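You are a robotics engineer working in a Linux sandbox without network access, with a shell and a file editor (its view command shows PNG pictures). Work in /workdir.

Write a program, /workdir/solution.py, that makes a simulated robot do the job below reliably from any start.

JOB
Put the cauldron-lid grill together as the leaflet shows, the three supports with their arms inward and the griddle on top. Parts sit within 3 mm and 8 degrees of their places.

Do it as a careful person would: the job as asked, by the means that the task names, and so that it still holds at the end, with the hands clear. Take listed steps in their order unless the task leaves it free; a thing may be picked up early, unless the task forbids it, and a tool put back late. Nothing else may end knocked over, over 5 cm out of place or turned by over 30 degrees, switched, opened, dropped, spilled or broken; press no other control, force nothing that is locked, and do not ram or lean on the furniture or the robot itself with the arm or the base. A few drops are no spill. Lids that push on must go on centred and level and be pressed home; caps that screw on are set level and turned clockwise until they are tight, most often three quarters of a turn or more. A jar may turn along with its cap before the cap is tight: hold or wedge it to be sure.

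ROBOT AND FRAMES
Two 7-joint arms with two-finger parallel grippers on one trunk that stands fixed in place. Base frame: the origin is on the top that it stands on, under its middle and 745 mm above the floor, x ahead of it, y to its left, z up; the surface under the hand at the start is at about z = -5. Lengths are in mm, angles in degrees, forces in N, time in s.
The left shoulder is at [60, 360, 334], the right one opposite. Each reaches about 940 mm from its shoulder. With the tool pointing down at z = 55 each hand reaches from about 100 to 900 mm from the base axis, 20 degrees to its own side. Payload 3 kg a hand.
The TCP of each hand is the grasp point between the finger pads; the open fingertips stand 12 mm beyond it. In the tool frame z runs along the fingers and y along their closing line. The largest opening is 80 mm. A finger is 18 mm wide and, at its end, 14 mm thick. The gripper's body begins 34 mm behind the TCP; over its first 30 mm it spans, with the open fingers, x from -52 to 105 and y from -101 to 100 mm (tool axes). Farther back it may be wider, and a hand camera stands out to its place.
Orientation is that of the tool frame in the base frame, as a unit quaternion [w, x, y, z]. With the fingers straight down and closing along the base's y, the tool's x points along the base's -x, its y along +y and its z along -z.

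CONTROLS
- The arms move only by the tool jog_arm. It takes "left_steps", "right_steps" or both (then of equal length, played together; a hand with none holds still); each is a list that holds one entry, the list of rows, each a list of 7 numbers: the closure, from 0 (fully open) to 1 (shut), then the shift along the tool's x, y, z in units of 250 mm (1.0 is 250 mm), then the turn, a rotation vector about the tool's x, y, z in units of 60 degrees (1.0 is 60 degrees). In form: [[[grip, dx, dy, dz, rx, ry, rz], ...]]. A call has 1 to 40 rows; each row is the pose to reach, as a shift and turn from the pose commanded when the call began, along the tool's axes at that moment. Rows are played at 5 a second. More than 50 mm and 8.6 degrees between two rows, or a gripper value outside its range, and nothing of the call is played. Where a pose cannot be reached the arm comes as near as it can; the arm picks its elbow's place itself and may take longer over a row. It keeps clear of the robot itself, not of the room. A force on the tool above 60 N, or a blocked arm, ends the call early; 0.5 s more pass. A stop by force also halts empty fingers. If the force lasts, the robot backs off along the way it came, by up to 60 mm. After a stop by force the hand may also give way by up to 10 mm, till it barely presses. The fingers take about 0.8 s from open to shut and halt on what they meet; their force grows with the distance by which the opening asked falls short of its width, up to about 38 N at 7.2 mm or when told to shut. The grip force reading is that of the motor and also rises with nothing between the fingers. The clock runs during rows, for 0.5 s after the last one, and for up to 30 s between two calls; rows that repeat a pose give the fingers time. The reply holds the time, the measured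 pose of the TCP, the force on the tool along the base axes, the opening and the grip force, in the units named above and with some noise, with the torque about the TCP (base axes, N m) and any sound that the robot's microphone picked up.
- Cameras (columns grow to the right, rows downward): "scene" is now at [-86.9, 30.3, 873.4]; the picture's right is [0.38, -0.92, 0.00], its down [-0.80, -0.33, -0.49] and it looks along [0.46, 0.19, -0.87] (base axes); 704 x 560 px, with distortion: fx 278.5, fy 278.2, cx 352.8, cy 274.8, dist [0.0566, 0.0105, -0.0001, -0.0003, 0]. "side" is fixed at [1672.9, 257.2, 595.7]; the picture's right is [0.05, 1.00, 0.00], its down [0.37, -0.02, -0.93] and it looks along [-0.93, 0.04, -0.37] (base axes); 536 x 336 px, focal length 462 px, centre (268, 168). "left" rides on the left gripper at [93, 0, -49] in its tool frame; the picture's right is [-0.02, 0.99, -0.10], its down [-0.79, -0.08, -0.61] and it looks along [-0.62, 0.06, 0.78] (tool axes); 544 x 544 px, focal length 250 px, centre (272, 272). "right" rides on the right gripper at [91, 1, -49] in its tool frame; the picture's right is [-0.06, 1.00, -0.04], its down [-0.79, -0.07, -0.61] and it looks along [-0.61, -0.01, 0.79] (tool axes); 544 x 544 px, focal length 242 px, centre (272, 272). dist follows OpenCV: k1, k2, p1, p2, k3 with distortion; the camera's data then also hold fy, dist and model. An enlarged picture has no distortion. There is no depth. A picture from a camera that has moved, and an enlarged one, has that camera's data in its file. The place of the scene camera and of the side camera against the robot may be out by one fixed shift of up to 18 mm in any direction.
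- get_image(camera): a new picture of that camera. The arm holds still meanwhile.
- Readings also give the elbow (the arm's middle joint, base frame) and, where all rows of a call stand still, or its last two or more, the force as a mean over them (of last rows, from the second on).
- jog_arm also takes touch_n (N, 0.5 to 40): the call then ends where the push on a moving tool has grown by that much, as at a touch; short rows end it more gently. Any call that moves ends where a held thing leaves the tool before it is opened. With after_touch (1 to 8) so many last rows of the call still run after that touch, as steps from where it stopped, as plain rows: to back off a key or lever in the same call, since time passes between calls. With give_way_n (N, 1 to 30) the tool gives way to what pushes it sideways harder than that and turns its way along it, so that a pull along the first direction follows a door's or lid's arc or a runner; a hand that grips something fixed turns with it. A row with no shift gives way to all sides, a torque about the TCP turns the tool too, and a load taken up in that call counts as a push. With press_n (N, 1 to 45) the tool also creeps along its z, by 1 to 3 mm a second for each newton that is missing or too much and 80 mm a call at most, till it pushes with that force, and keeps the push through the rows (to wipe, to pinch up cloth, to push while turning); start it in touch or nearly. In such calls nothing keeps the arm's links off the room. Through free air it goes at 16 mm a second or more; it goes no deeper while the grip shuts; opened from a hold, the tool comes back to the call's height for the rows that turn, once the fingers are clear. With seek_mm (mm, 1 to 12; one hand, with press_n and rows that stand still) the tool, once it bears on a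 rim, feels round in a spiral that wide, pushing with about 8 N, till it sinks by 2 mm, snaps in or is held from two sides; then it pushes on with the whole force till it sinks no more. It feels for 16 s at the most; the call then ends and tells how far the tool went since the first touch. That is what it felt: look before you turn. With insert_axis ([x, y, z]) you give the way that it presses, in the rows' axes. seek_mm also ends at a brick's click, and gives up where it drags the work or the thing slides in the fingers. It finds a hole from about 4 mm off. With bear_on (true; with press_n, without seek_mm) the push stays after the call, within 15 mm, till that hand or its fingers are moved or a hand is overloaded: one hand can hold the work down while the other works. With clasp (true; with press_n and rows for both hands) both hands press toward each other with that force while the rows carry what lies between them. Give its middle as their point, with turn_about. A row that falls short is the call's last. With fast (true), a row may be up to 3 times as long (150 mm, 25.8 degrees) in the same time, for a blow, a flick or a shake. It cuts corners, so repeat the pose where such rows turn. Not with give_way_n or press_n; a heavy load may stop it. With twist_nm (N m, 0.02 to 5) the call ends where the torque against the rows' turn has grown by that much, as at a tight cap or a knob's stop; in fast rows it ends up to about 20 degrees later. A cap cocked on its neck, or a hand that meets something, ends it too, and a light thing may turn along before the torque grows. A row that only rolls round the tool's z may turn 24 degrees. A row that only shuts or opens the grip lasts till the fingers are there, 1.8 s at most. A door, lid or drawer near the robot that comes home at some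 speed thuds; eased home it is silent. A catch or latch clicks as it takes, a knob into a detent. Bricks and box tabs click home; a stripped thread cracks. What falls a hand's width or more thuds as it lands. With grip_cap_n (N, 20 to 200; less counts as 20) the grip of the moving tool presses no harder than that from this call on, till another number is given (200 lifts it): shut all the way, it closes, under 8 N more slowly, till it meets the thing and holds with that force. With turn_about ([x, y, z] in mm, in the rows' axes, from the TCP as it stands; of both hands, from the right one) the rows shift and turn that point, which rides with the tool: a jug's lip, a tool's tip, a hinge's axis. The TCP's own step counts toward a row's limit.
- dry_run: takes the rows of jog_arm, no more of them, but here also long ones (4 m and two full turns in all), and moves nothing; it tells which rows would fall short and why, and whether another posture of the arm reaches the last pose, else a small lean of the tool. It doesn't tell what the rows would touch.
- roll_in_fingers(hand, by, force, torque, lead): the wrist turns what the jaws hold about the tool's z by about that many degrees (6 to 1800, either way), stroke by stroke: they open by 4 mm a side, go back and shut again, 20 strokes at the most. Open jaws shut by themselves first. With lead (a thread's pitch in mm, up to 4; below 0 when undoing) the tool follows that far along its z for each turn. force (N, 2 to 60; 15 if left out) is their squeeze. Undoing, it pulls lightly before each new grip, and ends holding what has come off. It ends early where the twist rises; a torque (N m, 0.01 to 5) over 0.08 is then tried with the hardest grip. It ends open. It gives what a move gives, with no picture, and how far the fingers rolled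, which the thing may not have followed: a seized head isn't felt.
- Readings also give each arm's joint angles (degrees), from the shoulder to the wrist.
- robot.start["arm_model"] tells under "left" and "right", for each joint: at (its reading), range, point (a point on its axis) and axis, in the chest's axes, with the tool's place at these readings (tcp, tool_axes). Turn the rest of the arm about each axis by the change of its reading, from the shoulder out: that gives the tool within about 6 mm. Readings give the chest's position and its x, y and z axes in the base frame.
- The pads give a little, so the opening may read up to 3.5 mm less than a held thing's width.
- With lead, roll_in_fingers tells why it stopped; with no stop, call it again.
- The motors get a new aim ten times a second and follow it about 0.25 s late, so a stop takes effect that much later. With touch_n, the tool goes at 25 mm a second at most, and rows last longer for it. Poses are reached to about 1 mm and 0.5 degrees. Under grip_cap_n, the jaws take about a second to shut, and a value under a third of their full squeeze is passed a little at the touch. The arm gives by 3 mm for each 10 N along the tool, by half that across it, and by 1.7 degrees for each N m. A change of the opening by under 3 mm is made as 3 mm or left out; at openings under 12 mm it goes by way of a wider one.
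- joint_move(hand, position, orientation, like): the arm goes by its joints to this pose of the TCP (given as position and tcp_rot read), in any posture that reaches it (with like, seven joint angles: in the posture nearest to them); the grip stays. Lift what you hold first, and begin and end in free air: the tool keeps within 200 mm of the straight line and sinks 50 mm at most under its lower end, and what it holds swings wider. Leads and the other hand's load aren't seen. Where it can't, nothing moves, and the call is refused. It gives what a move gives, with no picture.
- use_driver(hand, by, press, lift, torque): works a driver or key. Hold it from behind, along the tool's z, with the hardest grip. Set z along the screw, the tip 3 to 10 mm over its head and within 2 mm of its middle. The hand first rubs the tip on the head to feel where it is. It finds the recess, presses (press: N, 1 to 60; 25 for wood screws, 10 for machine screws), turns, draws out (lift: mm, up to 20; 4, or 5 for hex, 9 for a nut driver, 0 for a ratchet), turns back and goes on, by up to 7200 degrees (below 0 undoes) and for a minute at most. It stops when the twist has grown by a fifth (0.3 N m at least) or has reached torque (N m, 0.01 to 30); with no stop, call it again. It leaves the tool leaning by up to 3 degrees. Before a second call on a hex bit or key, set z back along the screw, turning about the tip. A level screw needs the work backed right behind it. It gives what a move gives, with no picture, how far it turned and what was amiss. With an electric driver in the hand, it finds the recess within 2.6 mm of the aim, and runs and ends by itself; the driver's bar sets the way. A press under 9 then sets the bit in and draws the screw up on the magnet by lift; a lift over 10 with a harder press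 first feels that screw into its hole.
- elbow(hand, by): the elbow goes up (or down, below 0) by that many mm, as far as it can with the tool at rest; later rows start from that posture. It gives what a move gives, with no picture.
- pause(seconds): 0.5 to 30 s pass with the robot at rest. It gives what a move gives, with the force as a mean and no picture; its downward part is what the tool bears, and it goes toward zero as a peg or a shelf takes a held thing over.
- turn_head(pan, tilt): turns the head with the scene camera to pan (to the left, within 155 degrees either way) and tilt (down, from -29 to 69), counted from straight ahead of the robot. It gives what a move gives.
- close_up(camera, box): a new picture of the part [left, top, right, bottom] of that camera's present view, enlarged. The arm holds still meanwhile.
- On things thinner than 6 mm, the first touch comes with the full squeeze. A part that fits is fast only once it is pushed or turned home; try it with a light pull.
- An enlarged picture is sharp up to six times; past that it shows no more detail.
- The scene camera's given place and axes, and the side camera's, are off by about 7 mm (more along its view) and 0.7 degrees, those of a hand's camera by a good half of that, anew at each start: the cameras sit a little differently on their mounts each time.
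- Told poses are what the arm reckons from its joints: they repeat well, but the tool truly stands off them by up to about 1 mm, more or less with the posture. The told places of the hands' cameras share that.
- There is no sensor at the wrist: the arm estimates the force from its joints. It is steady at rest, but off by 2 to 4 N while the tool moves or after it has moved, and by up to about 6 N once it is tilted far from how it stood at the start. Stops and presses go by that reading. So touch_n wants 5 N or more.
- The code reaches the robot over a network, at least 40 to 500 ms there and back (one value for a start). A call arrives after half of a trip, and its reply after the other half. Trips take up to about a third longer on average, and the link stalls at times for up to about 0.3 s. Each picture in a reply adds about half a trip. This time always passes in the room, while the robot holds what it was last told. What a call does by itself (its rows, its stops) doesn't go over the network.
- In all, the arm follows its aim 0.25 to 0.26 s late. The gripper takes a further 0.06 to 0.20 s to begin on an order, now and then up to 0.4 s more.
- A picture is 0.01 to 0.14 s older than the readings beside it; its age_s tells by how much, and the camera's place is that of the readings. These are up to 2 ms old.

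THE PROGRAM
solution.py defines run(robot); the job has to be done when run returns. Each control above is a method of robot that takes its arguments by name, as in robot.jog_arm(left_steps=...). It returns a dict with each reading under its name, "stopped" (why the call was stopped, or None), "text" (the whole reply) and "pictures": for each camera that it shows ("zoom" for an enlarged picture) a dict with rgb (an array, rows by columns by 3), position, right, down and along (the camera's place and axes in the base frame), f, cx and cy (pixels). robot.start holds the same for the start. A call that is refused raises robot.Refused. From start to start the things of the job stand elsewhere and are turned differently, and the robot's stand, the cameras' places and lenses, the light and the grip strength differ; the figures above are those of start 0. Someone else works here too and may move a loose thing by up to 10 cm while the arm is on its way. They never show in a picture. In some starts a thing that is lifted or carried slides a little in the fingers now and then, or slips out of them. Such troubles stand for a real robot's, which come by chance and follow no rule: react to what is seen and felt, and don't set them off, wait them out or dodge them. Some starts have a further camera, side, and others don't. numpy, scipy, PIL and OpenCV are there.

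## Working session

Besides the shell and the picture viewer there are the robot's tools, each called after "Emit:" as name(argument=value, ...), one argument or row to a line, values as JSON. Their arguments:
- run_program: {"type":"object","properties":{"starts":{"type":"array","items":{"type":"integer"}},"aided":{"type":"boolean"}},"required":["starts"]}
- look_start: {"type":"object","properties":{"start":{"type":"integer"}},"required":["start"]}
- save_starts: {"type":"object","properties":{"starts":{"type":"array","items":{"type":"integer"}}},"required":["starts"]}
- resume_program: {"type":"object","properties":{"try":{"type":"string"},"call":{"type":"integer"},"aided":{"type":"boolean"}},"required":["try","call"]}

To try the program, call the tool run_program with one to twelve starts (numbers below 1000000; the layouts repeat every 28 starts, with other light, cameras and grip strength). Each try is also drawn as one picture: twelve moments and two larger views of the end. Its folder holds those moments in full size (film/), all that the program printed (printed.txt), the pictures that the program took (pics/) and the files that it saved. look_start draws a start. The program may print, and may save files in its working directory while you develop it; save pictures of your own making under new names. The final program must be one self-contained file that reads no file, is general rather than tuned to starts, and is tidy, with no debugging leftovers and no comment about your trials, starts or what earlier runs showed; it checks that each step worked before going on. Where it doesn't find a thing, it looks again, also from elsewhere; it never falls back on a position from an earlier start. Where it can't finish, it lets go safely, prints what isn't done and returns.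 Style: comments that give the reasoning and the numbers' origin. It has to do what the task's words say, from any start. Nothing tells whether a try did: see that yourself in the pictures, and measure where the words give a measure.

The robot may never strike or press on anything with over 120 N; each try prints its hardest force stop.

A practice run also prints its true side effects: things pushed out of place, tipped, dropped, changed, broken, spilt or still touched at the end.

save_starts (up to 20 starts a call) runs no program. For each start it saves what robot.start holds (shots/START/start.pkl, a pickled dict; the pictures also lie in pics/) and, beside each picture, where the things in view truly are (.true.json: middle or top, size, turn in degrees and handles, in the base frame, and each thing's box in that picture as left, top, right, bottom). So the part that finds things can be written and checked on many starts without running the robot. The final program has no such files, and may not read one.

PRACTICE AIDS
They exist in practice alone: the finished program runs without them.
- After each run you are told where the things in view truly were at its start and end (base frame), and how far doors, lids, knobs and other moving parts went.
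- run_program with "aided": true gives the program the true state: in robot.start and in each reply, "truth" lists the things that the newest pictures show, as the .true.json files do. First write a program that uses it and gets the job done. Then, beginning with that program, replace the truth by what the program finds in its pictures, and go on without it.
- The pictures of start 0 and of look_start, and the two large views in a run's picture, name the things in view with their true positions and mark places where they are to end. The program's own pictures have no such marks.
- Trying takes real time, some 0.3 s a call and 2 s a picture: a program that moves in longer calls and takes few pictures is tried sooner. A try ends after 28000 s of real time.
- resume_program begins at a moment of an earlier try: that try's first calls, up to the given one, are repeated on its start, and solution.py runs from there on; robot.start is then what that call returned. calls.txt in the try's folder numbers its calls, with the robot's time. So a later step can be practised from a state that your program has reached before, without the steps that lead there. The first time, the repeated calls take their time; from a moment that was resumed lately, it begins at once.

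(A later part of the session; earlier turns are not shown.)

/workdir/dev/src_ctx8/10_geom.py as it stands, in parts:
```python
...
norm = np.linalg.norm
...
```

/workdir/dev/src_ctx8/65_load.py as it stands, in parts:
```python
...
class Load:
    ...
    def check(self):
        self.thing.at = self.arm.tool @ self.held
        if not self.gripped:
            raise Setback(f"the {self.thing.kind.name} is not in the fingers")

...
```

Emit:
run_program(
  starts=[200,201,202,203,204,205,206,207],
)

```text
start 200: the program ran to its end; ended at 972 s after 603 calls; force stops 0; side effects: none; picture: runs/034_start200/film.png
truly, at the start (base frame, mm): grill body middle [473.0, -114.0, 39.0], turned -11.0 degrees; drip pan middle [181.0, -127.0, 15.0], turned -50.0 degrees; burner head middle [628.0, -279.0, 29.0], turned -54.0 degrees; flame ring middle [714.0, -258.0, 9.0], turned 30.0 degrees; burner cap middle [815.0, -301.0, 9.0], turned -9.0 degrees; lid support middle [179.0, 65.0, 55.0], turned 74.0 degrees; lid support middle [236.0, 49.0, 55.0], turned 74.0 degrees; lid support middle [293.0, 33.0, 55.0], turned 74.0 degrees; cauldron lid griddle middle [828.0, -131.0, 30.0], turned 50.0 degrees; grill leaflet middle [762.0, 133.0, 127.0], turned -14.0 degrees; burner parts board middle [721.0, -173.0, -3.0], turned -11.0 degrees
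truly, at the end (base frame, mm): grill body middle [473.0, -114.0, 39.0], turned -11.0 degrees; drip pan middle [473.0, -109.0, 58.0], turned 0.0 degrees; burner head middle [473.0, -109.0, 91.0], turned -35.0 degrees; flame ring middle [473.0, -109.0, 103.0], turned 48.0 degrees; burner cap middle [473.0, -109.0, 117.0], turned 25.0 degrees; lid support middle [533.0, -161.0, 99.0], turned -41.0 degrees; lid support middle [399.0, -136.0, 99.0], turned -161.0 degrees; lid support middle [488.0, -32.0, 99.0], turned 80.0 degrees; cauldron lid griddle middle [473.0, -109.0, 169.0], turned 53.0 degrees
Trying again: the lid support is not in the fingers.
The grill is together.

start 201: the program ran to its end; ended at 960 s after 522 calls; force stops 0; side effects: none; picture: runs/034_start201/film.png
truly, at the start (base frame, mm): grill body middle [427.0, 173.0, 32.0], turned 32.0 degrees; drip pan middle [324.0, -61.0, 11.0], turned -104.0 degrees; burner head middle [615.0, 259.0, 24.0], turned 38.0 degrees; flame ring middle [713.0, 285.0, 7.0], turned -63.0 degrees; burner cap middle [757.0, 341.0, 7.0], turned 99.0 degrees; lid support middle [153.0, 63.0, 46.0], turned 121.0 degrees; lid support middle [196.0, 89.0, 46.0], turned 121.0 degrees; lid support middle [240.0, 115.0, 46.0], turned 121.0 degrees; cauldron lid griddle middle [690.0, 475.0, 25.0], turned 4.0 degrees; grill leaflet middle [468.0, 591.0, 117.0], turned 37.0 degrees; grill parts board middle [238.0, 19.0, 4.0], turned 31.0 degrees; burner parts board middle [636.0, 373.0, -4.0], turned 32.0 degrees
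truly, at the end (base frame, mm): grill body middle [426.0, 173.0, 32.0], turned 32.0 degrees; drip pan middle [424.0, 176.0, 48.0], turned -81.0 degrees; burner head middle [425.0, 176.0, 76.0], turned 25.0 degrees; flame ring middle [425.0, 176.0, 86.0], turned -77.0 degrees; burner cap middle [425.0, 176.0, 98.0], turned 70.0 degrees; lid support middle [492.0, 178.0, 83.0], turned 2.0 degrees; lid support middle [389.0, 233.0, 83.0], turned 122.0 degrees; lid support middle [392.0, 117.0, 83.0], turned -118.0 degrees; cauldron lid griddle middle [424.0, 176.0, 143.0], turned -39.0 degrees
The grill is together.

start 202: the program ran to its end; ended at 791 s after 511 calls; force stops 0; side effects: none; picture: runs/034_start202/film.png
truly, at the start (base frame, mm): grill body middle [564.0, 87.0, 39.0], turned 10.0 degrees; drip pan middle [260.0, -35.0, 16.0], turned -149.0 degrees; burner head middle [751.0, 55.0, 31.0], turned -87.0 degrees; flame ring middle [890.0, 86.0, 12.0], turned 8.0 degrees; burner cap middle [707.0, 134.0, 12.0], turned 46.0 degrees; lid support middle [234.0, 118.0, 54.0], turned 100.0 degrees; lid support middle [289.0, 127.0, 54.0], turned 100.0 degrees; lid support middle [343.0, 137.0, 54.0], turned 100.0 degrees; cauldron lid griddle middle [859.0, 219.0, 32.0], turned -44.0 degrees; grill leaflet middle [747.0, 440.0, 125.0], turned 7.0 degrees; grill parts board middle [303.0, 39.0, 8.0], turned 10.0 degrees
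truly, at the end (base frame, mm): grill body middle [564.0, 87.0, 39.0], turned 10.0 degrees; drip pan middle [564.0, 90.0, 56.0], turned -110.0 degrees; burner head middle [563.0, 91.0, 87.0], turned -96.0 degrees; flame ring middle [563.0, 90.0, 98.0], turned 48.0 degrees; burner cap middle [564.0, 91.0, 112.0], turned 41.0 degrees; lid support middle [633.0, 66.0, 94.0], turned -20.0 degrees; lid support middle [549.0, 164.0, 95.0], turned 101.0 degrees; lid support middle [507.0, 43.0, 95.0], turned -140.0 degrees; cauldron lid griddle middle [564.0, 91.0, 160.0], turned -64.0 degrees
The grill is together.

start 203: the program ran to its end; ended at 842 s after 525 calls; force stops 0; side effects: none; picture: runs/034_start203/film.png
truly, at the start (base frame, mm): grill body middle [394.0, -248.0, 35.0], turned -36.0 degrees; drip pan middle [177.0, -186.0, 13.0], turned -54.0 degrees; burner head middle [475.0, -385.0, 27.0], turned -8.0 degrees; flame ring middle [649.0, -500.0, 9.0], turned -162.0 degrees; burner cap middle [565.0, -460.0, 9.0], turned 74.0 degrees; lid support middle [182.0, -9.0, 49.0], turned 61.0 degrees; lid support middle [229.0, -35.0, 49.0], turned 61.0 degrees; lid support middle [276.0, -61.0, 49.0], turned 61.0 degrees; cauldron lid griddle middle [714.0, -312.0, 28.0], turned -54.0 degrees; grill leaflet middle [744.0, -97.0, 118.0], turned -32.0 degrees; burner parts board middle [635.0, -365.0, -3.0], turned -32.0 degrees
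truly, at the end (base frame, mm): grill body middle [394.0, -248.0, 35.0], turned -36.0 degrees; drip pan middle [397.0, -245.0, 52.0], turned -15.0 degrees; burner head middle [397.0, -245.0, 81.0], turned 30.0 degrees; flame ring middle [397.0, -245.0, 92.0], turned -153.0 degrees; burner cap middle [397.0, -245.0, 105.0], turned 52.0 degrees; lid support middle [425.0, -310.0, 88.0], turned -66.0 degrees; lid support middle [440.0, -188.0, 89.0], turned 54.0 degrees; lid support middle [326.0, -237.0, 89.0], turned 174.0 degrees; cauldron lid griddle middle [397.0, -244.0, 152.0], turned 15.0 degrees
The grill is together.

start 204: the program ran to its end; ended at 951 s after 526 calls; force stops 0; side effects: none; picture: runs/034_start204/film.png
truly, at the start (base frame, mm): grill body middle [411.0, 109.0, 37.0], turned 119.0 degrees; drip pan middle [166.0, 3.0, 16.0], turned -144.0 degrees; burner head middle [559.0, 244.0, 30.0], turned 119.0 degrees; flame ring middle [466.0, 365.0, 12.0], turned -117.0 degrees; burner cap middle [656.0, 272.0, 12.0], turned -16.0 degrees; lid support middle [67.0, 135.0, 52.0], turned 121.0 degrees; lid support middle [113.0, 163.0, 52.0], turned 121.0 degrees; lid support middle [158.0, 190.0, 52.0], turned 121.0 degrees; cauldron lid griddle middle [618.0, 469.0, 31.0], turned -29.0 degrees; grill leaflet middle [373.0, 596.0, 124.0], turned 32.0 degrees; burner parts board middle [584.0, 353.0, 1.0], turned 32.0 degrees; grill parts board middle [157.0, 90.0, 8.0], turned 31.0 degrees
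truly, at the end (base frame, mm): grill body middle [411.0, 109.0, 37.0], turned 119.0 degrees; drip pan middle [406.0, 107.0, 54.0], turned -175.0 degrees; burner head middle [408.0, 107.0, 83.0], turned 117.0 degrees; flame ring middle [408.0, 106.0, 94.0], turned -148.0 degrees; burner cap middle [408.0, 106.0, 107.0], turned -47.0 degrees; lid support middle [466.0, 70.0, 90.0], turned -31.0 degrees; lid support middle [409.0, 177.0, 90.0], turned 89.0 degrees; lid support middle [345.0, 73.0, 90.0], turned -151.0 degrees; cauldron lid griddle middle [406.0, 106.0, 153.0], turned -74.0 degrees
The grill is together.

start 205: the program ran to its end; ended at 841 s after 513 calls; force stops 0; side effects: none; picture: runs/034_start205/film.png
truly, at the start (base frame, mm): grill body middle [426.0, -124.0, 33.0], turned -14.0 degrees; drip pan middle [148.0, -42.0, 11.0], turned 83.0 degrees; burner head middle [553.0, -235.0, 25.0], turned -14.0 degrees; flame ring middle [744.0, -301.0, 8.0], turned -173.0 degrees; burner cap middle [675.0, -276.0, 8.0], turned 2.0 degrees; lid support middle [199.0, 69.0, 47.0], turned 73.0 degrees; lid support middle [248.0, 54.0, 47.0], turned 73.0 degrees; lid support middle [298.0, 39.0, 47.0], turned 73.0 degrees; cauldron lid griddle middle [723.0, -76.0, 26.0], turned 48.0 degrees; grill leaflet middle [741.0, 124.0, 116.0], turned -14.0 degrees; burner parts board middle [698.0, -153.0, -3.0], turned -17.0 degrees
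truly, at the end (base frame, mm): grill body middle [426.0, -124.0, 33.0], turned -14.0 degrees; drip pan middle [427.0, -121.0, 49.0], turned 128.0 degrees; burner head middle [427.0, -120.0, 77.0], turned -14.0 degrees; flame ring middle [427.0, -120.0, 88.0], turned -133.0 degrees; burner cap middle [427.0, -119.0, 101.0], turned 32.0 degrees; lid support middle [361.0, -139.0, 85.0], turned -164.0 degrees; lid support middle [444.0, -54.0, 85.0], turned 76.0 degrees; lid support middle [476.0, -168.0, 85.0], turned -44.0 degrees; cauldron lid griddle middle [428.0, -120.0, 146.0], turned 64.0 degrees
The grill is together.

start 206: the program ran to its end; ended at 817 s after 519 calls; force stops 0; side effects: none; picture: runs/034_start206/film.png
truly, at the start (base frame, mm): grill body middle [368.0, -289.0, 38.0], turned -42.0 degrees; drip pan middle [155.0, -35.0, 16.0], turned 71.0 degrees; burner head middle [588.0, -148.0, 27.0], turned -138.0 degrees; flame ring middle [559.0, -316.0, 13.0], turned 164.0 degrees; burner cap middle [670.0, -501.0, 13.0], turned -151.0 degrees; lid support middle [236.0, 68.0, 52.0], turned 56.0 degrees; lid support middle [280.0, 39.0, 52.0], turned 56.0 degrees; lid support middle [323.0, 10.0, 52.0], turned 56.0 degrees; cauldron lid griddle middle [714.0, -292.0, 31.0], turned -108.0 degrees; grill leaflet middle [767.0, -92.0, 127.0], turned -35.0 degrees; burner parts board middle [629.0, -336.0, 2.0], turned -31.0 degrees; grill parts board middle [233.0, -31.0, 9.0], turned -34.0 degrees
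truly, at the end (base frame, mm): grill body middle [368.0, -289.0, 38.0], turned -42.0 degrees; drip pan middle [371.0, -286.0, 54.0], turned 104.0 degrees; burner head middle [370.0, -285.0, 83.0], turned -161.0 degrees; flame ring middle [370.0, -286.0, 94.0], turned 164.0 degrees; burner cap middle [370.0, -286.0, 106.0], turned -136.0 degrees; lid support middle [393.0, -352.0, 90.0], turned -72.0 degrees; lid support middle [417.0, -233.0, 90.0], turned 48.0 degrees; lid support middle [303.0, -272.0, 90.0], turned 168.0 degrees; cauldron lid griddle middle [371.0, -286.0, 152.0], turned -1.0 degrees
The grill is together.

start 207: the program ran to its end; ended at 799 s after 510 calls; force stops 0; side effects: none; picture: runs/034_start207/film.png
truly, at the start (base frame, mm): grill body middle [485.0, -139.0, 33.0], turned -5.0 degrees; drip pan middle [190.0, -106.0, 10.0], turned 173.0 degrees; burner head middle [660.0, -204.0, 25.0], turned 155.0 degrees; flame ring middle [678.0, -99.0, 8.0], turned 85.0 degrees; burner cap middle [722.0, 15.0, 8.0], turned 171.0 degrees; lid support middle [272.0, 106.0, 47.0], turned 65.0 degrees; lid support middle [319.0, 84.0, 47.0], turned 65.0 degrees; lid support middle [366.0, 61.0, 47.0], turned 65.0 degrees; cauldron lid griddle middle [843.0, -101.0, 26.0], turned 20.0 degrees; grill leaflet middle [802.0, 160.0, 125.0], turned -9.0 degrees; grill parts board middle [283.0, 8.0, 4.0], turned -25.0 degrees; burner parts board middle [761.0, -118.0, -3.0], turned -11.0 degrees
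truly, at the end (base frame, mm): grill body middle [485.0, -139.0, 33.0], turned -5.0 degrees; drip pan middle [486.0, -135.0, 49.0], turned -132.0 degrees; burner head middle [486.0, -135.0, 78.0], turned 165.0 degrees; flame ring middle [486.0, -135.0, 88.0], turned 84.0 degrees; burner cap middle [487.0, -135.0, 101.0], turned 166.0 degrees; lid support middle [423.0, -165.0, 85.0], turned -155.0 degrees; lid support middle [492.0, -66.0, 85.0], turned 85.0 degrees; lid support middle [542.0, -176.0, 85.0], turned -35.0 degrees; cauldron lid griddle middle [486.0, -134.0, 147.0], turned 60.0 degrees
The grill is together.
```

```bash
cd /workdir; ls runs/034_start200 | head; ls runs/034_start200/film; cat runs/034_start200/printed.txt; head -3 runs/034_start200/calls.txt | cut -c1-300; cat start0/pics/000_scene.json | head -40 | cut -c1-200
```

```text
calls.txt
film
film.png
pics
printed.txt
solution.py
00_0s.png
01_41s.png
02_65s.png
03_111s.png
04_185s.png
05_232s.png
06_330s.png
07_408s.png
08_565s.png
09_772s.png
10_857s.png
11_972s.png
Trying again: the lid support is not in the fingers.
The grill is together.
1 1.1 s jog_arm
2 2.2 s jog_arm
3 3.5 s jog_arm
{"position": [-86.9, 30.3, 873.4], "right": [0.3829, -0.9238, 0.0], "down": [-0.803, -0.3328, -0.4944], "along": [0.4568, 0.1893, -0.8692], "f": 278.5, "cx": 352.8, "cy": 274.8, "fy": 278.2, "dist": [
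```

View /workdir/runs/034_start200/film.png

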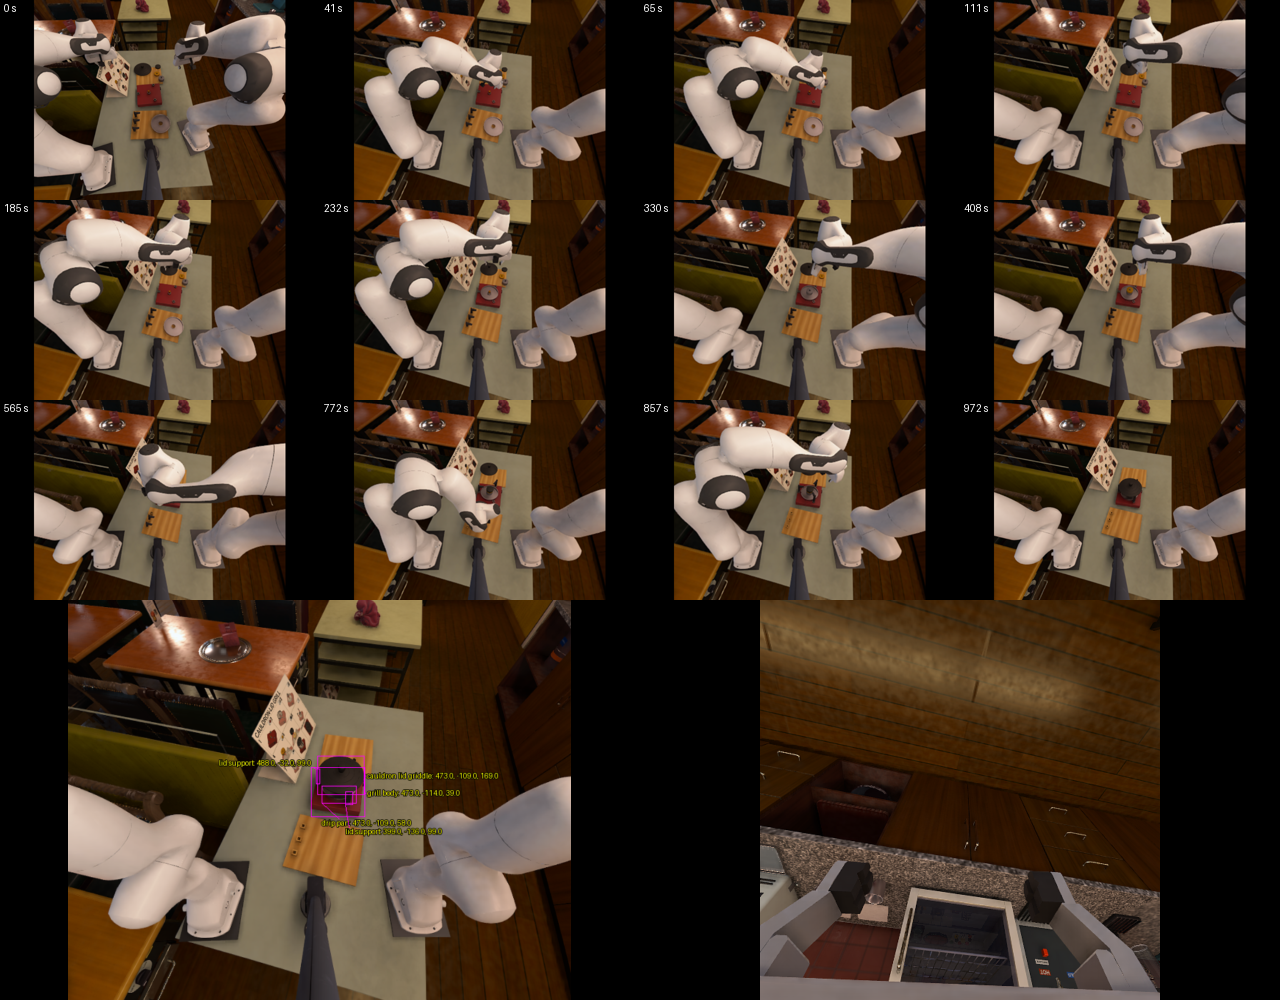

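```bash
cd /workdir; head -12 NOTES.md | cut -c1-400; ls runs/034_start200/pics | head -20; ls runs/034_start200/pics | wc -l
```

```text
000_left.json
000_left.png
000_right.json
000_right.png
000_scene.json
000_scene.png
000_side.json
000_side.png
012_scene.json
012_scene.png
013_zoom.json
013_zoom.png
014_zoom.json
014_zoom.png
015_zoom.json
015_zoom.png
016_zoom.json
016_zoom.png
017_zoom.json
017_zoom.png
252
```

Emit:
run_program(
  starts=[208,209,210,211,212,213,214,215],
)

```text
start 208: the program ran to its end; ended at 878 s after 554 calls; force stops 0; side effects: none; picture: runs/035_start208/film.png
truly, at the start (base frame, mm): grill body middle [357.0, -242.0, 42.0], turned -43.0 degrees; drip pan middle [175.0, -106.0, 18.0], turned -105.0 degrees; burner head middle [414.0, -428.0, 33.0], turned 60.0 degrees; flame ring middle [570.0, -536.0, 13.0], turned -78.0 degrees; burner cap middle [486.0, -496.0, 13.0], turned 25.0 degrees; lid support middle [219.0, 49.0, 58.0], turned 47.0 degrees; lid support middle [262.0, 9.0, 58.0], turned 47.0 degrees; lid support middle [306.0, -31.0, 58.0], turned 47.0 degrees; cauldron lid griddle middle [592.0, -334.0, 34.0], turned -8.0 degrees; grill leaflet middle [744.0, -169.0, 127.0], turned -44.0 degrees; burner parts board middle [553.0, -409.0, 1.0], turned -35.0 degrees
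truly, at the end (base frame, mm): grill body middle [357.0, -242.0, 42.0], turned -43.0 degrees; drip pan middle [359.0, -240.0, 61.0], turned -81.0 degrees; burner head middle [360.0, -239.0, 93.0], turned 93.0 degrees; flame ring middle [360.0, -239.0, 106.0], turned -51.0 degrees; burner cap middle [361.0, -239.0, 120.0], turned 87.0 degrees; lid support middle [283.0, -222.0, 102.0], turned 167.0 degrees; lid support middle [383.0, -314.0, 102.0], turned -73.0 degrees; lid support middle [414.0, -181.0, 102.0], turned 47.0 degrees; cauldron lid griddle middle [360.0, -239.0, 172.0], turned 84.0 degrees
Trying again: the burner head has moved.
The grill is together.

start 209: the program ran to its end; ended at 842 s after 524 calls; force stops 0; side effects: none; picture: runs/035_start209/film.png
truly, at the start (base frame, mm): grill body middle [432.0, 168.0, 32.0], turned 36.0 degrees; drip pan middle [315.0, -8.0, 11.0], turned -66.0 degrees; burner head middle [621.0, 189.0, 25.0], turned 13.0 degrees; flame ring middle [696.0, 264.0, 8.0], turned 134.0 degrees; burner cap middle [768.0, 290.0, 8.0], turned 155.0 degrees; lid support middle [126.0, 74.0, 46.0], turned 133.0 degrees; lid support middle [164.0, 109.0, 46.0], turned 133.0 degrees; lid support middle [202.0, 144.0, 46.0], turned 133.0 degrees; cauldron lid griddle middle [635.0, 429.0, 26.0], turned 81.0 degrees; grill leaflet middle [451.0, 570.0, 118.0], turned 32.0 degrees; burner parts board middle [631.0, 337.0, -3.0], turned 34.0 degrees
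truly, at the end (base frame, mm): grill body middle [432.0, 168.0, 32.0], turned 36.0 degrees; drip pan middle [430.0, 170.0, 48.0], turned -59.0 degrees; burner head middle [429.0, 171.0, 76.0], turned 19.0 degrees; flame ring middle [429.0, 171.0, 87.0], turned 110.0 degrees; burner cap middle [430.0, 171.0, 100.0], turned 131.0 degrees; lid support middle [402.0, 108.0, 84.0], turned -114.0 degrees; lid support middle [390.0, 226.0, 84.0], turned 126.0 degrees; lid support middle [498.0, 179.0, 84.0], turned 6.0 degrees; cauldron lid griddle middle [429.0, 171.0, 145.0], turned 42.0 degrees
The grill is together.

start 210: the program ran to its end; ended at 786 s after 518 calls; force stops 0; side effects: none; picture: runs/035_start210/film.png
truly, at the start (base frame, mm): grill body middle [376.0, -204.0, 35.0], turned -38.0 degrees; drip pan middle [134.0, -110.0, 12.0], turned -114.0 degrees; burner head middle [421.0, -374.0, 23.0], turned -127.0 degrees; flame ring middle [579.0, -426.0, 7.0], turned 178.0 degrees; burner cap middle [607.0, -509.0, 7.0], turned -13.0 degrees; lid support middle [212.0, 59.0, 50.0], turned 52.0 degrees; lid support middle [256.0, 24.0, 50.0], turned 52.0 degrees; lid support middle [300.0, -11.0, 50.0], turned 52.0 degrees; cauldron lid griddle middle [680.0, -308.0, 27.0], turned -45.0 degrees; grill leaflet middle [741.0, -71.0, 115.0], turned -39.0 degrees; burner parts board middle [599.0, -345.0, -5.0], turned -36.0 degrees
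truly, at the end (base frame, mm): grill body middle [376.0, -204.0, 35.0], turned -38.0 degrees; drip pan middle [378.0, -201.0, 52.0], turned -73.0 degrees; burner head middle [378.0, -201.0, 83.0], turned -92.0 degrees; flame ring middle [378.0, -201.0, 95.0], turned -71.0 degrees; burner cap middle [378.0, -201.0, 108.0], turned 143.0 degrees; lid support middle [406.0, -270.0, 91.0], turned -68.0 degrees; lid support middle [424.0, -142.0, 91.0], turned 52.0 degrees; lid support middle [305.0, -189.0, 91.0], turned 172.0 degrees; cauldron lid griddle middle [379.0, -201.0, 157.0], turned 52.0 degrees
The grill is together.

start 211: the program ran to its end; ended at 1003 s after 538 calls; force stops 0; side effects: none; picture: runs/035_start211/film.png
truly, at the start (base frame, mm): grill body middle [416.0, 146.0, 40.0], turned 36.0 degrees; drip pan middle [328.0, -83.0, 17.0], turned 142.0 degrees; burner head middle [565.0, 206.0, 30.0], turned 52.0 degrees; flame ring middle [716.0, 372.0, 11.0], turned 2.0 degrees; burner cap middle [749.0, 304.0, 12.0], turned -2.0 degrees; lid support middle [121.0, 44.0, 55.0], turned 127.0 degrees; lid support middle [166.0, 78.0, 55.0], turned 127.0 degrees; lid support middle [211.0, 112.0, 55.0], turned 127.0 degrees; cauldron lid griddle middle [551.0, 385.0, 31.0], turned -115.0 degrees; grill leaflet middle [391.0, 524.0, 124.0], turned 35.0 degrees; burner parts board middle [609.0, 324.0, 0.0], turned 33.0 degrees
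truly, at the end (base frame, mm): grill body middle [416.0, 146.0, 40.0], turned 36.0 degrees; drip pan middle [413.0, 150.0, 58.0], turned 163.0 degrees; burner head middle [414.0, 150.0, 88.0], turned 43.0 degrees; flame ring middle [413.0, 149.0, 100.0], turned -37.0 degrees; burner cap middle [413.0, 150.0, 114.0], turned -25.0 degrees; lid support middle [488.0, 158.0, 96.0], turned 6.0 degrees; lid support middle [383.0, 81.0, 96.0], turned -114.0 degrees; lid support middle [369.0, 210.0, 96.0], turned 126.0 degrees; cauldron lid griddle middle [413.0, 151.0, 163.0], turned -152.0 degrees
The grill is together.

start 212: the program ran to its end; ended at 992 s after 521 calls; force stops 0; side effects: none; picture: runs/035_start212/film.png
truly, at the start (base frame, mm): grill body middle [418.0, 181.0, 39.0], turned 41.0 degrees; drip pan middle [180.0, -69.0, 15.0], turned 81.0 degrees; burner head middle [666.0, 469.0, 29.0], turned 25.0 degrees; flame ring middle [664.0, 298.0, 9.0], turned -8.0 degrees; burner cap middle [742.0, 366.0, 9.0], turned 65.0 degrees; lid support middle [92.0, 88.0, 55.0], turned 131.0 degrees; lid support middle [136.0, 127.0, 55.0], turned 131.0 degrees; lid support middle [181.0, 166.0, 55.0], turned 131.0 degrees; cauldron lid griddle middle [550.0, 415.0, 30.0], turned -101.0 degrees; grill leaflet middle [386.0, 537.0, 123.0], turned 42.0 degrees; burner parts board middle [589.0, 370.0, -3.0], turned 41.0 degrees
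truly, at the end (base frame, mm): grill body middle [418.0, 181.0, 39.0], turned 41.0 degrees; drip pan middle [415.0, 184.0, 58.0], turned 141.0 degrees; burner head middle [416.0, 184.0, 90.0], turned -6.0 degrees; flame ring middle [416.0, 184.0, 103.0], turned -32.0 degrees; burner cap middle [416.0, 184.0, 117.0], turned 45.0 degrees; lid support middle [390.0, 110.0, 99.0], turned -109.0 degrees; lid support middle [493.0, 199.0, 99.0], turned 11.0 degrees; lid support middle [363.0, 244.0, 99.0], turned 131.0 degrees; cauldron lid griddle middle [414.0, 185.0, 169.0], turned -135.0 degrees
The grill is together.

start 213: the program ran to its end; ended at 816 s after 544 calls; force stops 0; side effects: none; picture: runs/035_start213/film.png
truly, at the start (base frame, mm): grill body middle [523.0, 100.0, 37.0], turned 3.0 degrees; drip pan middle [253.0, -44.0, 15.0], turned -127.0 degrees; burner head middle [595.0, 275.0, 24.0], turned 54.0 degrees; flame ring middle [758.0, 62.0, 11.0], turned -61.0 degrees; burner cap middle [850.0, 94.0, 12.0], turned 127.0 degrees; lid support middle [159.0, 151.0, 51.0], turned 105.0 degrees; lid support middle [210.0, 165.0, 51.0], turned 105.0 degrees; lid support middle [261.0, 178.0, 51.0], turned 105.0 degrees; cauldron lid griddle middle [817.0, 255.0, 30.0], turned -116.0 degrees; grill leaflet middle [654.0, 457.0, 118.0], turned 16.0 degrees; burner parts board middle [744.0, 179.0, 0.0], turned 7.0 degrees
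truly, at the end (base frame, mm): grill body middle [523.0, 100.0, 37.0], turned 3.0 degrees; drip pan middle [523.0, 104.0, 53.0], turned -79.0 degrees; burner head middle [523.0, 103.0, 82.0], turned 74.0 degrees; flame ring middle [522.0, 104.0, 93.0], turned -64.0 degrees; burner cap middle [523.0, 104.0, 106.0], turned 115.0 degrees; lid support middle [463.0, 65.0, 90.0], turned -147.0 degrees; lid support middle [518.0, 173.0, 90.0], turned 93.0 degrees; lid support middle [585.0, 71.0, 90.0], turned -27.0 degrees; cauldron lid griddle middle [521.0, 103.0, 153.0], turned -140.0 degrees
Trying again: the flame ring is not in the fingers.
The grill is together.

start 214: the program ran to its end; ended at 991 s after 702 calls; force stops 0; side effects: none; picture: runs/035_start214/film.png
truly, at the start (base frame, mm): grill body middle [449.0, 33.0, 34.0], turned 10.0 degrees; drip pan middle [202.0, -116.0, 13.0], turned -45.0 degrees; burner head middle [606.0, 157.0, 27.0], turned -97.0 degrees; flame ring middle [679.0, 110.0, 10.0], turned -171.0 degrees; burner cap middle [773.0, 25.0, 10.0], turned 175.0 degrees; lid support middle [121.0, 63.0, 49.0], turned 105.0 degrees; lid support middle [173.0, 76.0, 49.0], turned 105.0 degrees; lid support middle [224.0, 90.0, 49.0], turned 105.0 degrees; cauldron lid griddle middle [785.0, 179.0, 28.0], turned 0.0 degrees; grill leaflet middle [617.0, 378.0, 117.0], turned 9.0 degrees; burner parts board middle [693.0, 121.0, -2.0], turned 12.0 degrees
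truly, at the end (base frame, mm): grill body middle [449.0, 33.0, 34.0], turned 10.0 degrees; drip pan middle [447.0, 37.0, 51.0], turned -7.0 degrees; burner head middle [448.0, 38.0, 80.0], turned -117.0 degrees; flame ring middle [447.0, 38.0, 91.0], turned 165.0 degrees; burner cap middle [448.0, 38.0, 104.0], turned 167.0 degrees; lid support middle [394.0, -8.0, 88.0], turned -140.0 degrees; lid support middle [436.0, 106.0, 88.0], turned 100.0 degrees; lid support middle [514.0, 13.0, 88.0], turned -20.0 degrees; cauldron lid griddle middle [448.0, 37.0, 150.0], turned -22.0 degrees
Trying again: the drip pan is not in the fingers.
Trying again: the burner cap has moved.
Trying again: the griddle doesn't sit right.
The grill is together.

start 215: the program ran to its end; ended at 826 s after 542 calls; force stops 0; side effects: none; picture: runs/035_start215/film.png
truly, at the start (base frame, mm): grill body middle [489.0, 94.0, 35.0], turned 10.0 degrees; drip pan middle [277.0, -12.0, 12.0], turned 166.0 degrees; burner head middle [686.0, 57.0, 25.0], turned -119.0 degrees; flame ring middle [784.0, 77.0, 7.0], turned -91.0 degrees; burner cap middle [888.0, 125.0, 3.0], turned -169.0 degrees; lid support middle [159.0, 105.0, 50.0], turned 106.0 degrees; lid support middle [212.0, 120.0, 50.0], turned 106.0 degrees; lid support middle [266.0, 136.0, 50.0], turned 106.0 degrees; cauldron lid griddle middle [789.0, 289.0, 26.0], turned 143.0 degrees; grill leaflet middle [645.0, 447.0, 116.0], turned 14.0 degrees
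truly, at the end (base frame, mm): grill body middle [489.0, 94.0, 35.0], turned 10.0 degrees; drip pan middle [489.0, 98.0, 52.0], turned 161.0 degrees; burner head middle [489.0, 98.0, 83.0], turned -110.0 degrees; flame ring middle [490.0, 98.0, 94.0], turned -111.0 degrees; burner cap middle [489.0, 99.0, 108.0], turned -131.0 degrees; lid support middle [557.0, 72.0, 90.0], turned -20.0 degrees; lid support middle [477.0, 171.0, 90.0], turned 100.0 degrees; lid support middle [431.0, 51.0, 91.0], turned -140.0 degrees; cauldron lid griddle middle [487.0, 98.0, 157.0], turned 122.0 degrees
The grill is together.
```

```bash
cd /workdir
cat > dev/ends.txt <<'E'
200 473 -114 39 -11 | 473 -109 58 | 473 -109 91 | 473 -109 103 | 473 -109 117 | 533 -161 99 -41 | 399 -136 99 -161 | 488 -32 99 80 | 473 -109 169
201 426 173 32 32 | 424 176 48 | 425 176 76 | 425 176 86 | 425 176 98 | 492 178 83 2 | 389 233 83 122 | 392 117 83 -118 | 424 176 143
202 564 87 39 10 | 564 90 56 | 563 91 87 | 563 90 98 | 564 91 112 | 633 66 94 -20 | 549 164 95 101 | 507 43 95 -140 | 564 91 160
203 394 -248 35 -36 | 397 -245 52 | 397 -245 81 | 397 -245 92 | 397 -245 105 | 425 -310 88 -66 | 440 -188 89 54 | 326 -237 89 174 | 397 -244 152
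204 411 109 37 119 | 406 107 54 | 408 107 83 | 408 106 94 | 408 106 107 | 466 70 90 -31 | 409 177 90 89 | 345 73 90 -151 | 406 106 153
205 426 -124 33 -14 | 427 -121 49 | 427 -120 77 | 427 -120 88 | 427 -119 101 | 361 -139 85 -164 | 444 -54 85 76 | 476 -168 85 -44 | 428 -120 146
206 368 -289 38 -42 | 371 -286 54 | 370 -285 83 | 370 -286 94 | 370 -286 106 | 393 -352 90 -72 | 417 -233 90 48 | 303 -272 90 168 | 371 -286 152
207 485 -139 33 -5 | 486 -135 49 | 486 -135 78 | 486 -135 88 | 487 -135 101 | 423 -165 85 -155 | 492 -66 85 85 | 542 -176 85 -35 | 486 -134 147
208 357 -242 42 -43 | 359 -240 61 | 360 -239 93 | 360 -239 106 | 361 -239 120 | 283 -222 102 167 | 383 -314 102 -73 | 414 -181 102 47 | 360 -239 172
209 432 168 32 36 | 430 170 48 | 429 171 76 | 429 171 87 | 430 171 100 | 402 108 84 -114 | 390 226 84 126 | 498 179 84 6 | 429 171 145
210 376 -204 35 -38 | 378 -201 52 | 378 -201 83 | 378 -201 95 | 378 -201 108 | 406 -270 91 -68 | 424 -142 91 52 | 305 -189 91 172 | 379 -201 157
211 416 146 40 36 | 413 150 58 | 414 150 88 | 413 149 100 | 413 150 114 | 488 158 96 6 | 383 81 96 -114 | 369 210 96 126 | 413 151 163
212 418 181 39 41 | 415 184 58 | 416 184 90 | 416 184 103 | 416 184 117 | 390 110 99 -109 | 493 199 99 11 | 363 244 99 131 | 414 185 169
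213 523 100 37 3 | 523 104 53 | 523 103 82 | 522 104 93 | 523 104 106 | 463 65 90 -147 | 518 173 90 93 | 585 71 90 -27 | 521 103 153
214 449 33 34 10 | 447 37 51 | 448 38 80 | 447 38 91 | 448 38 104 | 394 -8 88 -140 | 436 106 88 100 | 514 13 88 -20 | 448 37 150
215 489 94 35 10 | 489 98 52 | 489 98 83 | 490 98 94 | 489 99 108 | 557 72 90 -20 | 477 171 90 100 | 431 51 91 -140 | 487 98 157
E
cat > dev/check.py <<'E'
"""End states from the reported truth (whole mm): offsets from the pin's axis / sockets, heights, supports' turn."""
import numpy as np, sys
for line in open('/workdir/dev/ends.txt'):
    f = [np.array(p.split(), float) for p in line.split('|')]
    n, (bx, by, bz, yaw) = int(f[0][0]), f[0][1:]
    if len(sys.argv) > 1 and n < int(sys.argv[1]): continue
    pan, head, ring, cap, *sup, grid = f[1:]
    s = (grid[2] - bz) / 120.0      # size factor
    a = np.radians(yaw); axis = np.array([bx, by]) + 4.1 * s * np.array([-np.sin(a), np.cos(a)])
    deck = bz + 6.5 * s
    xy = [np.linalg.norm(p[:2] - axis) for p in (pan, head, ring, cap, grid)]
    dz = [p[2] - deck - z * s for p, z in zip((pan, head, ring, cap, *sup), (11, 41, 52.5, 65.9, 49, 49, 49))]
    sx, sy = [], []
    for p in sup:
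        k = np.round((p[3] - yaw - 90) / 120); t = yaw + 90 + 120 * k
        sy.append(p[3] - t); sx.append(np.linalg.norm(p[:2] - axis - 73.4 * s * np.array([np.cos(np.radians(t)), np.sin(np.radians(t))])))
    print(n, 'scale %.3f' % s, 'round xy', np.round(xy, 1), 'sup xy', np.round(sx, 1), 'turn', np.abs(sy).max(), 'dz max %.1f' % np.abs(dz).max())
E
python3 dev/check.py
```

```text
200 scale 1.083 round xy [1.1 1.1 1.1 1.1 1.1] sup xy [1.2 0.6 1.1] turn 1.0 dz max 0.5
201 scale 0.925 round xy [0.2 1.  1.  1.  0.2] sup xy [0.6 1.3 0.7] turn 0.0 dz max 1.0
202 scale 1.008 round xy [1.3 0.3 1.1 0.7 0.7] sup xy [0.3 1.4 0.6] turn 1.0 dz max 1.0
203 scale 0.975 round xy [0.7 0.7 0.7 0.7 1. ] sup xy [0.5 1.9 0.9] turn 0.0 dz max 1.1
204 scale 0.967 round xy [1.5 0.5 1.2 1.2 1.9] sup xy [2.4 1.  0.6] turn 0.0 dz max 0.6
205 scale 0.942 round xy [0.7 0.3 0.3 1.3 1.1] sup xy [0.6 0.9 0.7] turn 0.0 dz max 0.7
206 scale 0.950 round xy [0.4 1.3 0.6 0.6 0.4] sup xy [0.9 1.3 0.7] turn 0.0 dz max 0.8
207 scale 0.950 round xy [0.7 0.7 0.7 1.7 1.3] sup xy [1.  0.7 1. ] turn 0.0 dz max 1.0
208 scale 1.083 round xy [1.6 0.3 0.3 1.  0.3] sup xy [1.2 0.8 0.5] turn 0.0 dz max 0.5
209 scale 0.942 round xy [1.2 0.7 0.7 0.3 0.7] sup xy [0.4 1.4 0.8] turn 0.0 dz max 0.7
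210 scale 1.017 round xy [0.6 0.6 0.6 0.6 0.5] sup xy [0.5 0.5 1.4] turn 0.0 dz max 0.8
211 scale 1.025 round xy [0.8 0.8 0.7 0.8 1.7] sup xy [0.8 0.3 0.4] turn 0.0 dz max 0.9
212 scale 1.083 round xy [0.4 1.  1.  1.  1.3] sup xy [1.2 0.5 0.4] turn 0.0 dz max 0.5
213 scale 0.967 round xy [0.2 1.  0.8 0.2 2. ] sup xy [0.4 2.1 1.3] turn 0.0 dz max 1.0
214 scale 0.967 round xy [1.3 1.1 1.7 1.1 0.3] sup xy [0.7 0.8 1.1] turn 0.0 dz max 0.4
215 scale 1.017 round xy [0.7 0.7 1.7 1.2 1.3] sup xy [1.5 1.8 0.9] turn 0.0 dz max 1.4
```

Emit:
run_program(
  starts=[216,217,218,219,220,221],
)

```text
start 216: the program ran to its end; ended at 1155 s after 659 calls; force stops 0; side effects: none; picture: runs/036_start216/film.png
truly, at the start (base frame, mm): grill body middle [424.0, 202.0, 40.0], turned 41.0 degrees; drip pan middle [281.0, -14.0, 17.0], turned 81.0 degrees; burner head middle [599.0, 213.0, 27.0], turned -157.0 degrees; flame ring middle [680.0, 270.0, 13.0], turned -168.0 degrees; burner cap middle [723.0, 384.0, 13.0], turned 112.0 degrees; lid support middle [109.0, 118.0, 55.0], turned 128.0 degrees; lid support middle [153.0, 153.0, 55.0], turned 128.0 degrees; lid support middle [197.0, 187.0, 55.0], turned 128.0 degrees; cauldron lid griddle middle [604.0, 439.0, 32.0], turned 132.0 degrees; grill leaflet middle [477.0, 609.0, 121.0], turned 35.0 degrees; burner parts board middle [649.0, 363.0, 1.0], turned 37.0 degrees
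truly, at the end (base frame, mm): grill body middle [424.0, 202.0, 40.0], turned 41.0 degrees; drip pan middle [421.0, 204.0, 58.0], turned 78.0 degrees; burner head middle [420.0, 205.0, 88.0], turned -147.0 degrees; flame ring middle [420.0, 206.0, 100.0], turned 174.0 degrees; burner cap middle [420.0, 206.0, 113.0], turned 78.0 degrees; lid support middle [397.0, 135.0, 96.0], turned -109.0 degrees; lid support middle [372.0, 261.0, 96.0], turned 131.0 degrees; lid support middle [493.0, 220.0, 96.0], turned 11.0 degrees; cauldron lid griddle middle [421.0, 204.0, 162.0], turned 99.0 degrees
Trying again: the lid support is not in the fingers.
The grill is together.

start 217: the program ran to its end; ended at 791 s after 519 calls; force stops 0; side effects: none; picture: runs/036_start217/film.png
truly, at the start (base frame, mm): grill body middle [441.0, 159.0, 42.0], turned 35.0 degrees; drip pan middle [294.0, -23.0, 20.0], turned 92.0 degrees; burner head middle [606.0, 183.0, 34.0], turned -3.0 degrees; flame ring middle [653.0, 281.0, 16.0], turned 67.0 degrees; burner cap middle [788.0, 290.0, 16.0], turned -106.0 degrees; lid support middle [126.0, 56.0, 57.0], turned 129.0 degrees; lid support middle [168.0, 90.0, 57.0], turned 129.0 degrees; lid support middle [210.0, 124.0, 57.0], turned 129.0 degrees; cauldron lid griddle middle [617.0, 424.0, 35.0], turned -77.0 degrees; grill leaflet middle [457.0, 555.0, 129.0], turned 32.0 degrees; burner parts board middle [643.0, 327.0, 4.0], turned 36.0 degrees; grill parts board middle [224.0, 22.0, 12.0], turned 39.0 degrees
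truly, at the end (base frame, mm): grill body middle [441.0, 159.0, 42.0], turned 35.0 degrees; drip pan middle [439.0, 162.0, 59.0], turned 133.0 degrees; burner head middle [439.0, 163.0, 89.0], turned -12.0 degrees; flame ring middle [439.0, 162.0, 100.0], turned 42.0 degrees; burner cap middle [439.0, 163.0, 113.0], turned -130.0 degrees; lid support middle [408.0, 97.0, 96.0], turned -115.0 degrees; lid support middle [397.0, 222.0, 96.0], turned 125.0 degrees; lid support middle [510.0, 170.0, 96.0], turned 5.0 degrees; cauldron lid griddle middle [437.0, 163.0, 161.0], turned -115.0 degrees
The grill is together.

start 218: the program ran to its end; ended at 831 s after 515 calls; force stops 0; side effects: none; picture: runs/036_start218/film.png
truly, at the start (base frame, mm): grill body middle [510.0, 120.0, 37.0], turned -174.0 degrees; drip pan middle [798.0, 253.0, 13.0], turned 157.0 degrees; burner head middle [289.0, 161.0, 27.0], turned 54.0 degrees; flame ring middle [214.0, 158.0, 8.0], turned 99.0 degrees; burner cap middle [145.0, 94.0, 8.0], turned -141.0 degrees; lid support middle [871.0, 89.0, 53.0], turned -80.0 degrees; lid support middle [813.0, 79.0, 53.0], turned -80.0 degrees; lid support middle [756.0, 68.0, 53.0], turned -80.0 degrees; cauldron lid griddle middle [257.0, -10.0, 28.0], turned 176.0 degrees; grill leaflet middle [419.0, -205.0, 113.0], turned -164.0 degrees
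truly, at the end (base frame, mm): grill body middle [510.0, 120.0, 37.0], turned -174.0 degrees; drip pan middle [509.0, 116.0, 56.0], turned 133.0 degrees; burner head middle [510.0, 115.0, 87.0], turned 26.0 degrees; flame ring middle [511.0, 116.0, 100.0], turned 60.0 degrees; burner cap middle [511.0, 115.0, 114.0], turned 164.0 degrees; lid support middle [573.0, 161.0, 96.0], turned 36.0 degrees; lid support middle [438.0, 148.0, 96.0], turned 156.0 degrees; lid support middle [518.0, 38.0, 96.0], turned -84.0 degrees; cauldron lid griddle middle [509.0, 116.0, 165.0], turned -149.0 degrees
The grill is together.

start 219: the program ran to its end; ended at 774 s after 513 calls; force stops 0; side effects: none; picture: runs/036_start219/film.png
truly, at the start (base frame, mm): grill body middle [517.0, 84.0, 34.0], turned 19.0 degrees; drip pan middle [273.0, -33.0, 11.0], turned 82.0 degrees; burner head middle [784.0, 74.0, 26.0], turned -161.0 degrees; flame ring middle [670.0, 178.0, 8.0], turned -133.0 degrees; burner cap middle [721.0, 95.0, 8.0], turned -11.0 degrees; lid support middle [207.0, 142.0, 48.0], turned 91.0 degrees; lid support middle [261.0, 143.0, 48.0], turned 91.0 degrees; lid support middle [315.0, 143.0, 48.0], turned 91.0 degrees; cauldron lid griddle middle [831.0, 219.0, 27.0], turned 161.0 degrees; grill leaflet middle [662.0, 450.0, 125.0], turned 14.0 degrees; grill parts board middle [262.0, 55.0, 4.0], turned 1.0 degrees; burner parts board middle [785.0, 152.0, -4.0], turned 16.0 degrees
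truly, at the end (base frame, mm): grill body middle [517.0, 84.0, 34.0], turned 19.0 degrees; drip pan middle [516.0, 88.0, 51.0], turned 117.0 degrees; burner head middle [515.0, 87.0, 80.0], turned -176.0 degrees; flame ring middle [515.0, 87.0, 92.0], turned -143.0 degrees; burner cap middle [515.0, 87.0, 105.0], turned -22.0 degrees; lid support middle [469.0, 33.0, 88.0], turned -131.0 degrees; lid support middle [492.0, 156.0, 88.0], turned 109.0 degrees; lid support middle [586.0, 75.0, 88.0], turned -11.0 degrees; cauldron lid griddle middle [515.0, 88.0, 152.0], turned 136.0 degrees
The grill is together.

start 220: the program ran to its end; ended at 999 s after 607 calls; force stops 0; side effects: none; picture: runs/036_start220/film.png
truly, at the start (base frame, mm): grill body middle [455.0, 56.0, 40.0], turned 6.0 degrees; drip pan middle [193.0, -11.0, 17.0], turned 27.0 degrees; burner head middle [651.0, 49.0, 30.0], turned 61.0 degrees; flame ring middle [723.0, 63.0, 11.0], turned 89.0 degrees; burner cap middle [796.0, 89.0, 11.0], turned 45.0 degrees; lid support middle [123.0, 126.0, 56.0], turned 101.0 degrees; lid support middle [180.0, 137.0, 56.0], turned 101.0 degrees; lid support middle [237.0, 148.0, 56.0], turned 101.0 degrees; cauldron lid griddle middle [691.0, 206.0, 31.0], turned 4.0 degrees; grill leaflet middle [588.0, 407.0, 121.0], turned 12.0 degrees; burner parts board middle [694.0, 153.0, -1.0], turned 18.0 degrees
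truly, at the end (base frame, mm): grill body middle [455.0, 56.0, 40.0], turned 6.0 degrees; drip pan middle [455.0, 61.0, 59.0], turned -121.0 degrees; burner head middle [455.0, 60.0, 91.0], turned 66.0 degrees; flame ring middle [456.0, 60.0, 103.0], turned 103.0 degrees; burner cap middle [455.0, 60.0, 117.0], turned 21.0 degrees; lid support middle [393.0, 15.0, 99.0], turned -144.0 degrees; lid support middle [525.0, 29.0, 99.0], turned -24.0 degrees; lid support middle [446.0, 137.0, 99.0], turned 96.0 degrees; cauldron lid griddle middle [455.0, 60.0, 168.0], turned -20.0 degrees
Trying again: the drip pan has moved.
Trying again: the drip pan is not in the fingers.
The grill is together.

start 221: the program ran to its end; ended at 797 s after 526 calls; force stops 0; side effects: none; picture: runs/036_start221/film.png
truly, at the start (base frame, mm): grill body middle [367.0, 219.0, 40.0], turned 31.0 degrees; drip pan middle [211.0, 66.0, 18.0], turned -87.0 degrees; burner head middle [579.0, 245.0, 33.0], turned 56.0 degrees; flame ring middle [531.0, 308.0, 15.0], turned -178.0 degrees; burner cap middle [717.0, 316.0, 12.0], turned 148.0 degrees; lid support middle [47.0, 145.0, 54.0], turned 127.0 degrees; lid support middle [89.0, 177.0, 55.0], turned 127.0 degrees; lid support middle [132.0, 209.0, 54.0], turned 127.0 degrees; cauldron lid griddle middle [572.0, 470.0, 34.0], turned -19.0 degrees; grill leaflet middle [401.0, 619.0, 130.0], turned 34.0 degrees; burner parts board middle [576.0, 384.0, 3.0], turned 41.0 degrees
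truly, at the end (base frame, mm): grill body middle [367.0, 219.0, 40.0], turned 31.0 degrees; drip pan middle [366.0, 222.0, 57.0], turned -102.0 degrees; burner head middle [365.0, 222.0, 86.0], turned 72.0 degrees; flame ring middle [364.0, 223.0, 97.0], turned -162.0 degrees; burner cap middle [364.0, 222.0, 110.0], turned 11.0 degrees; lid support middle [329.0, 283.0, 94.0], turned 121.0 degrees; lid support middle [436.0, 223.0, 94.0], turned 1.0 degrees; lid support middle [330.0, 160.0, 94.0], turned -119.0 degrees; cauldron lid griddle middle [366.0, 222.0, 157.0], turned -62.0 degrees
The grill is together.
```

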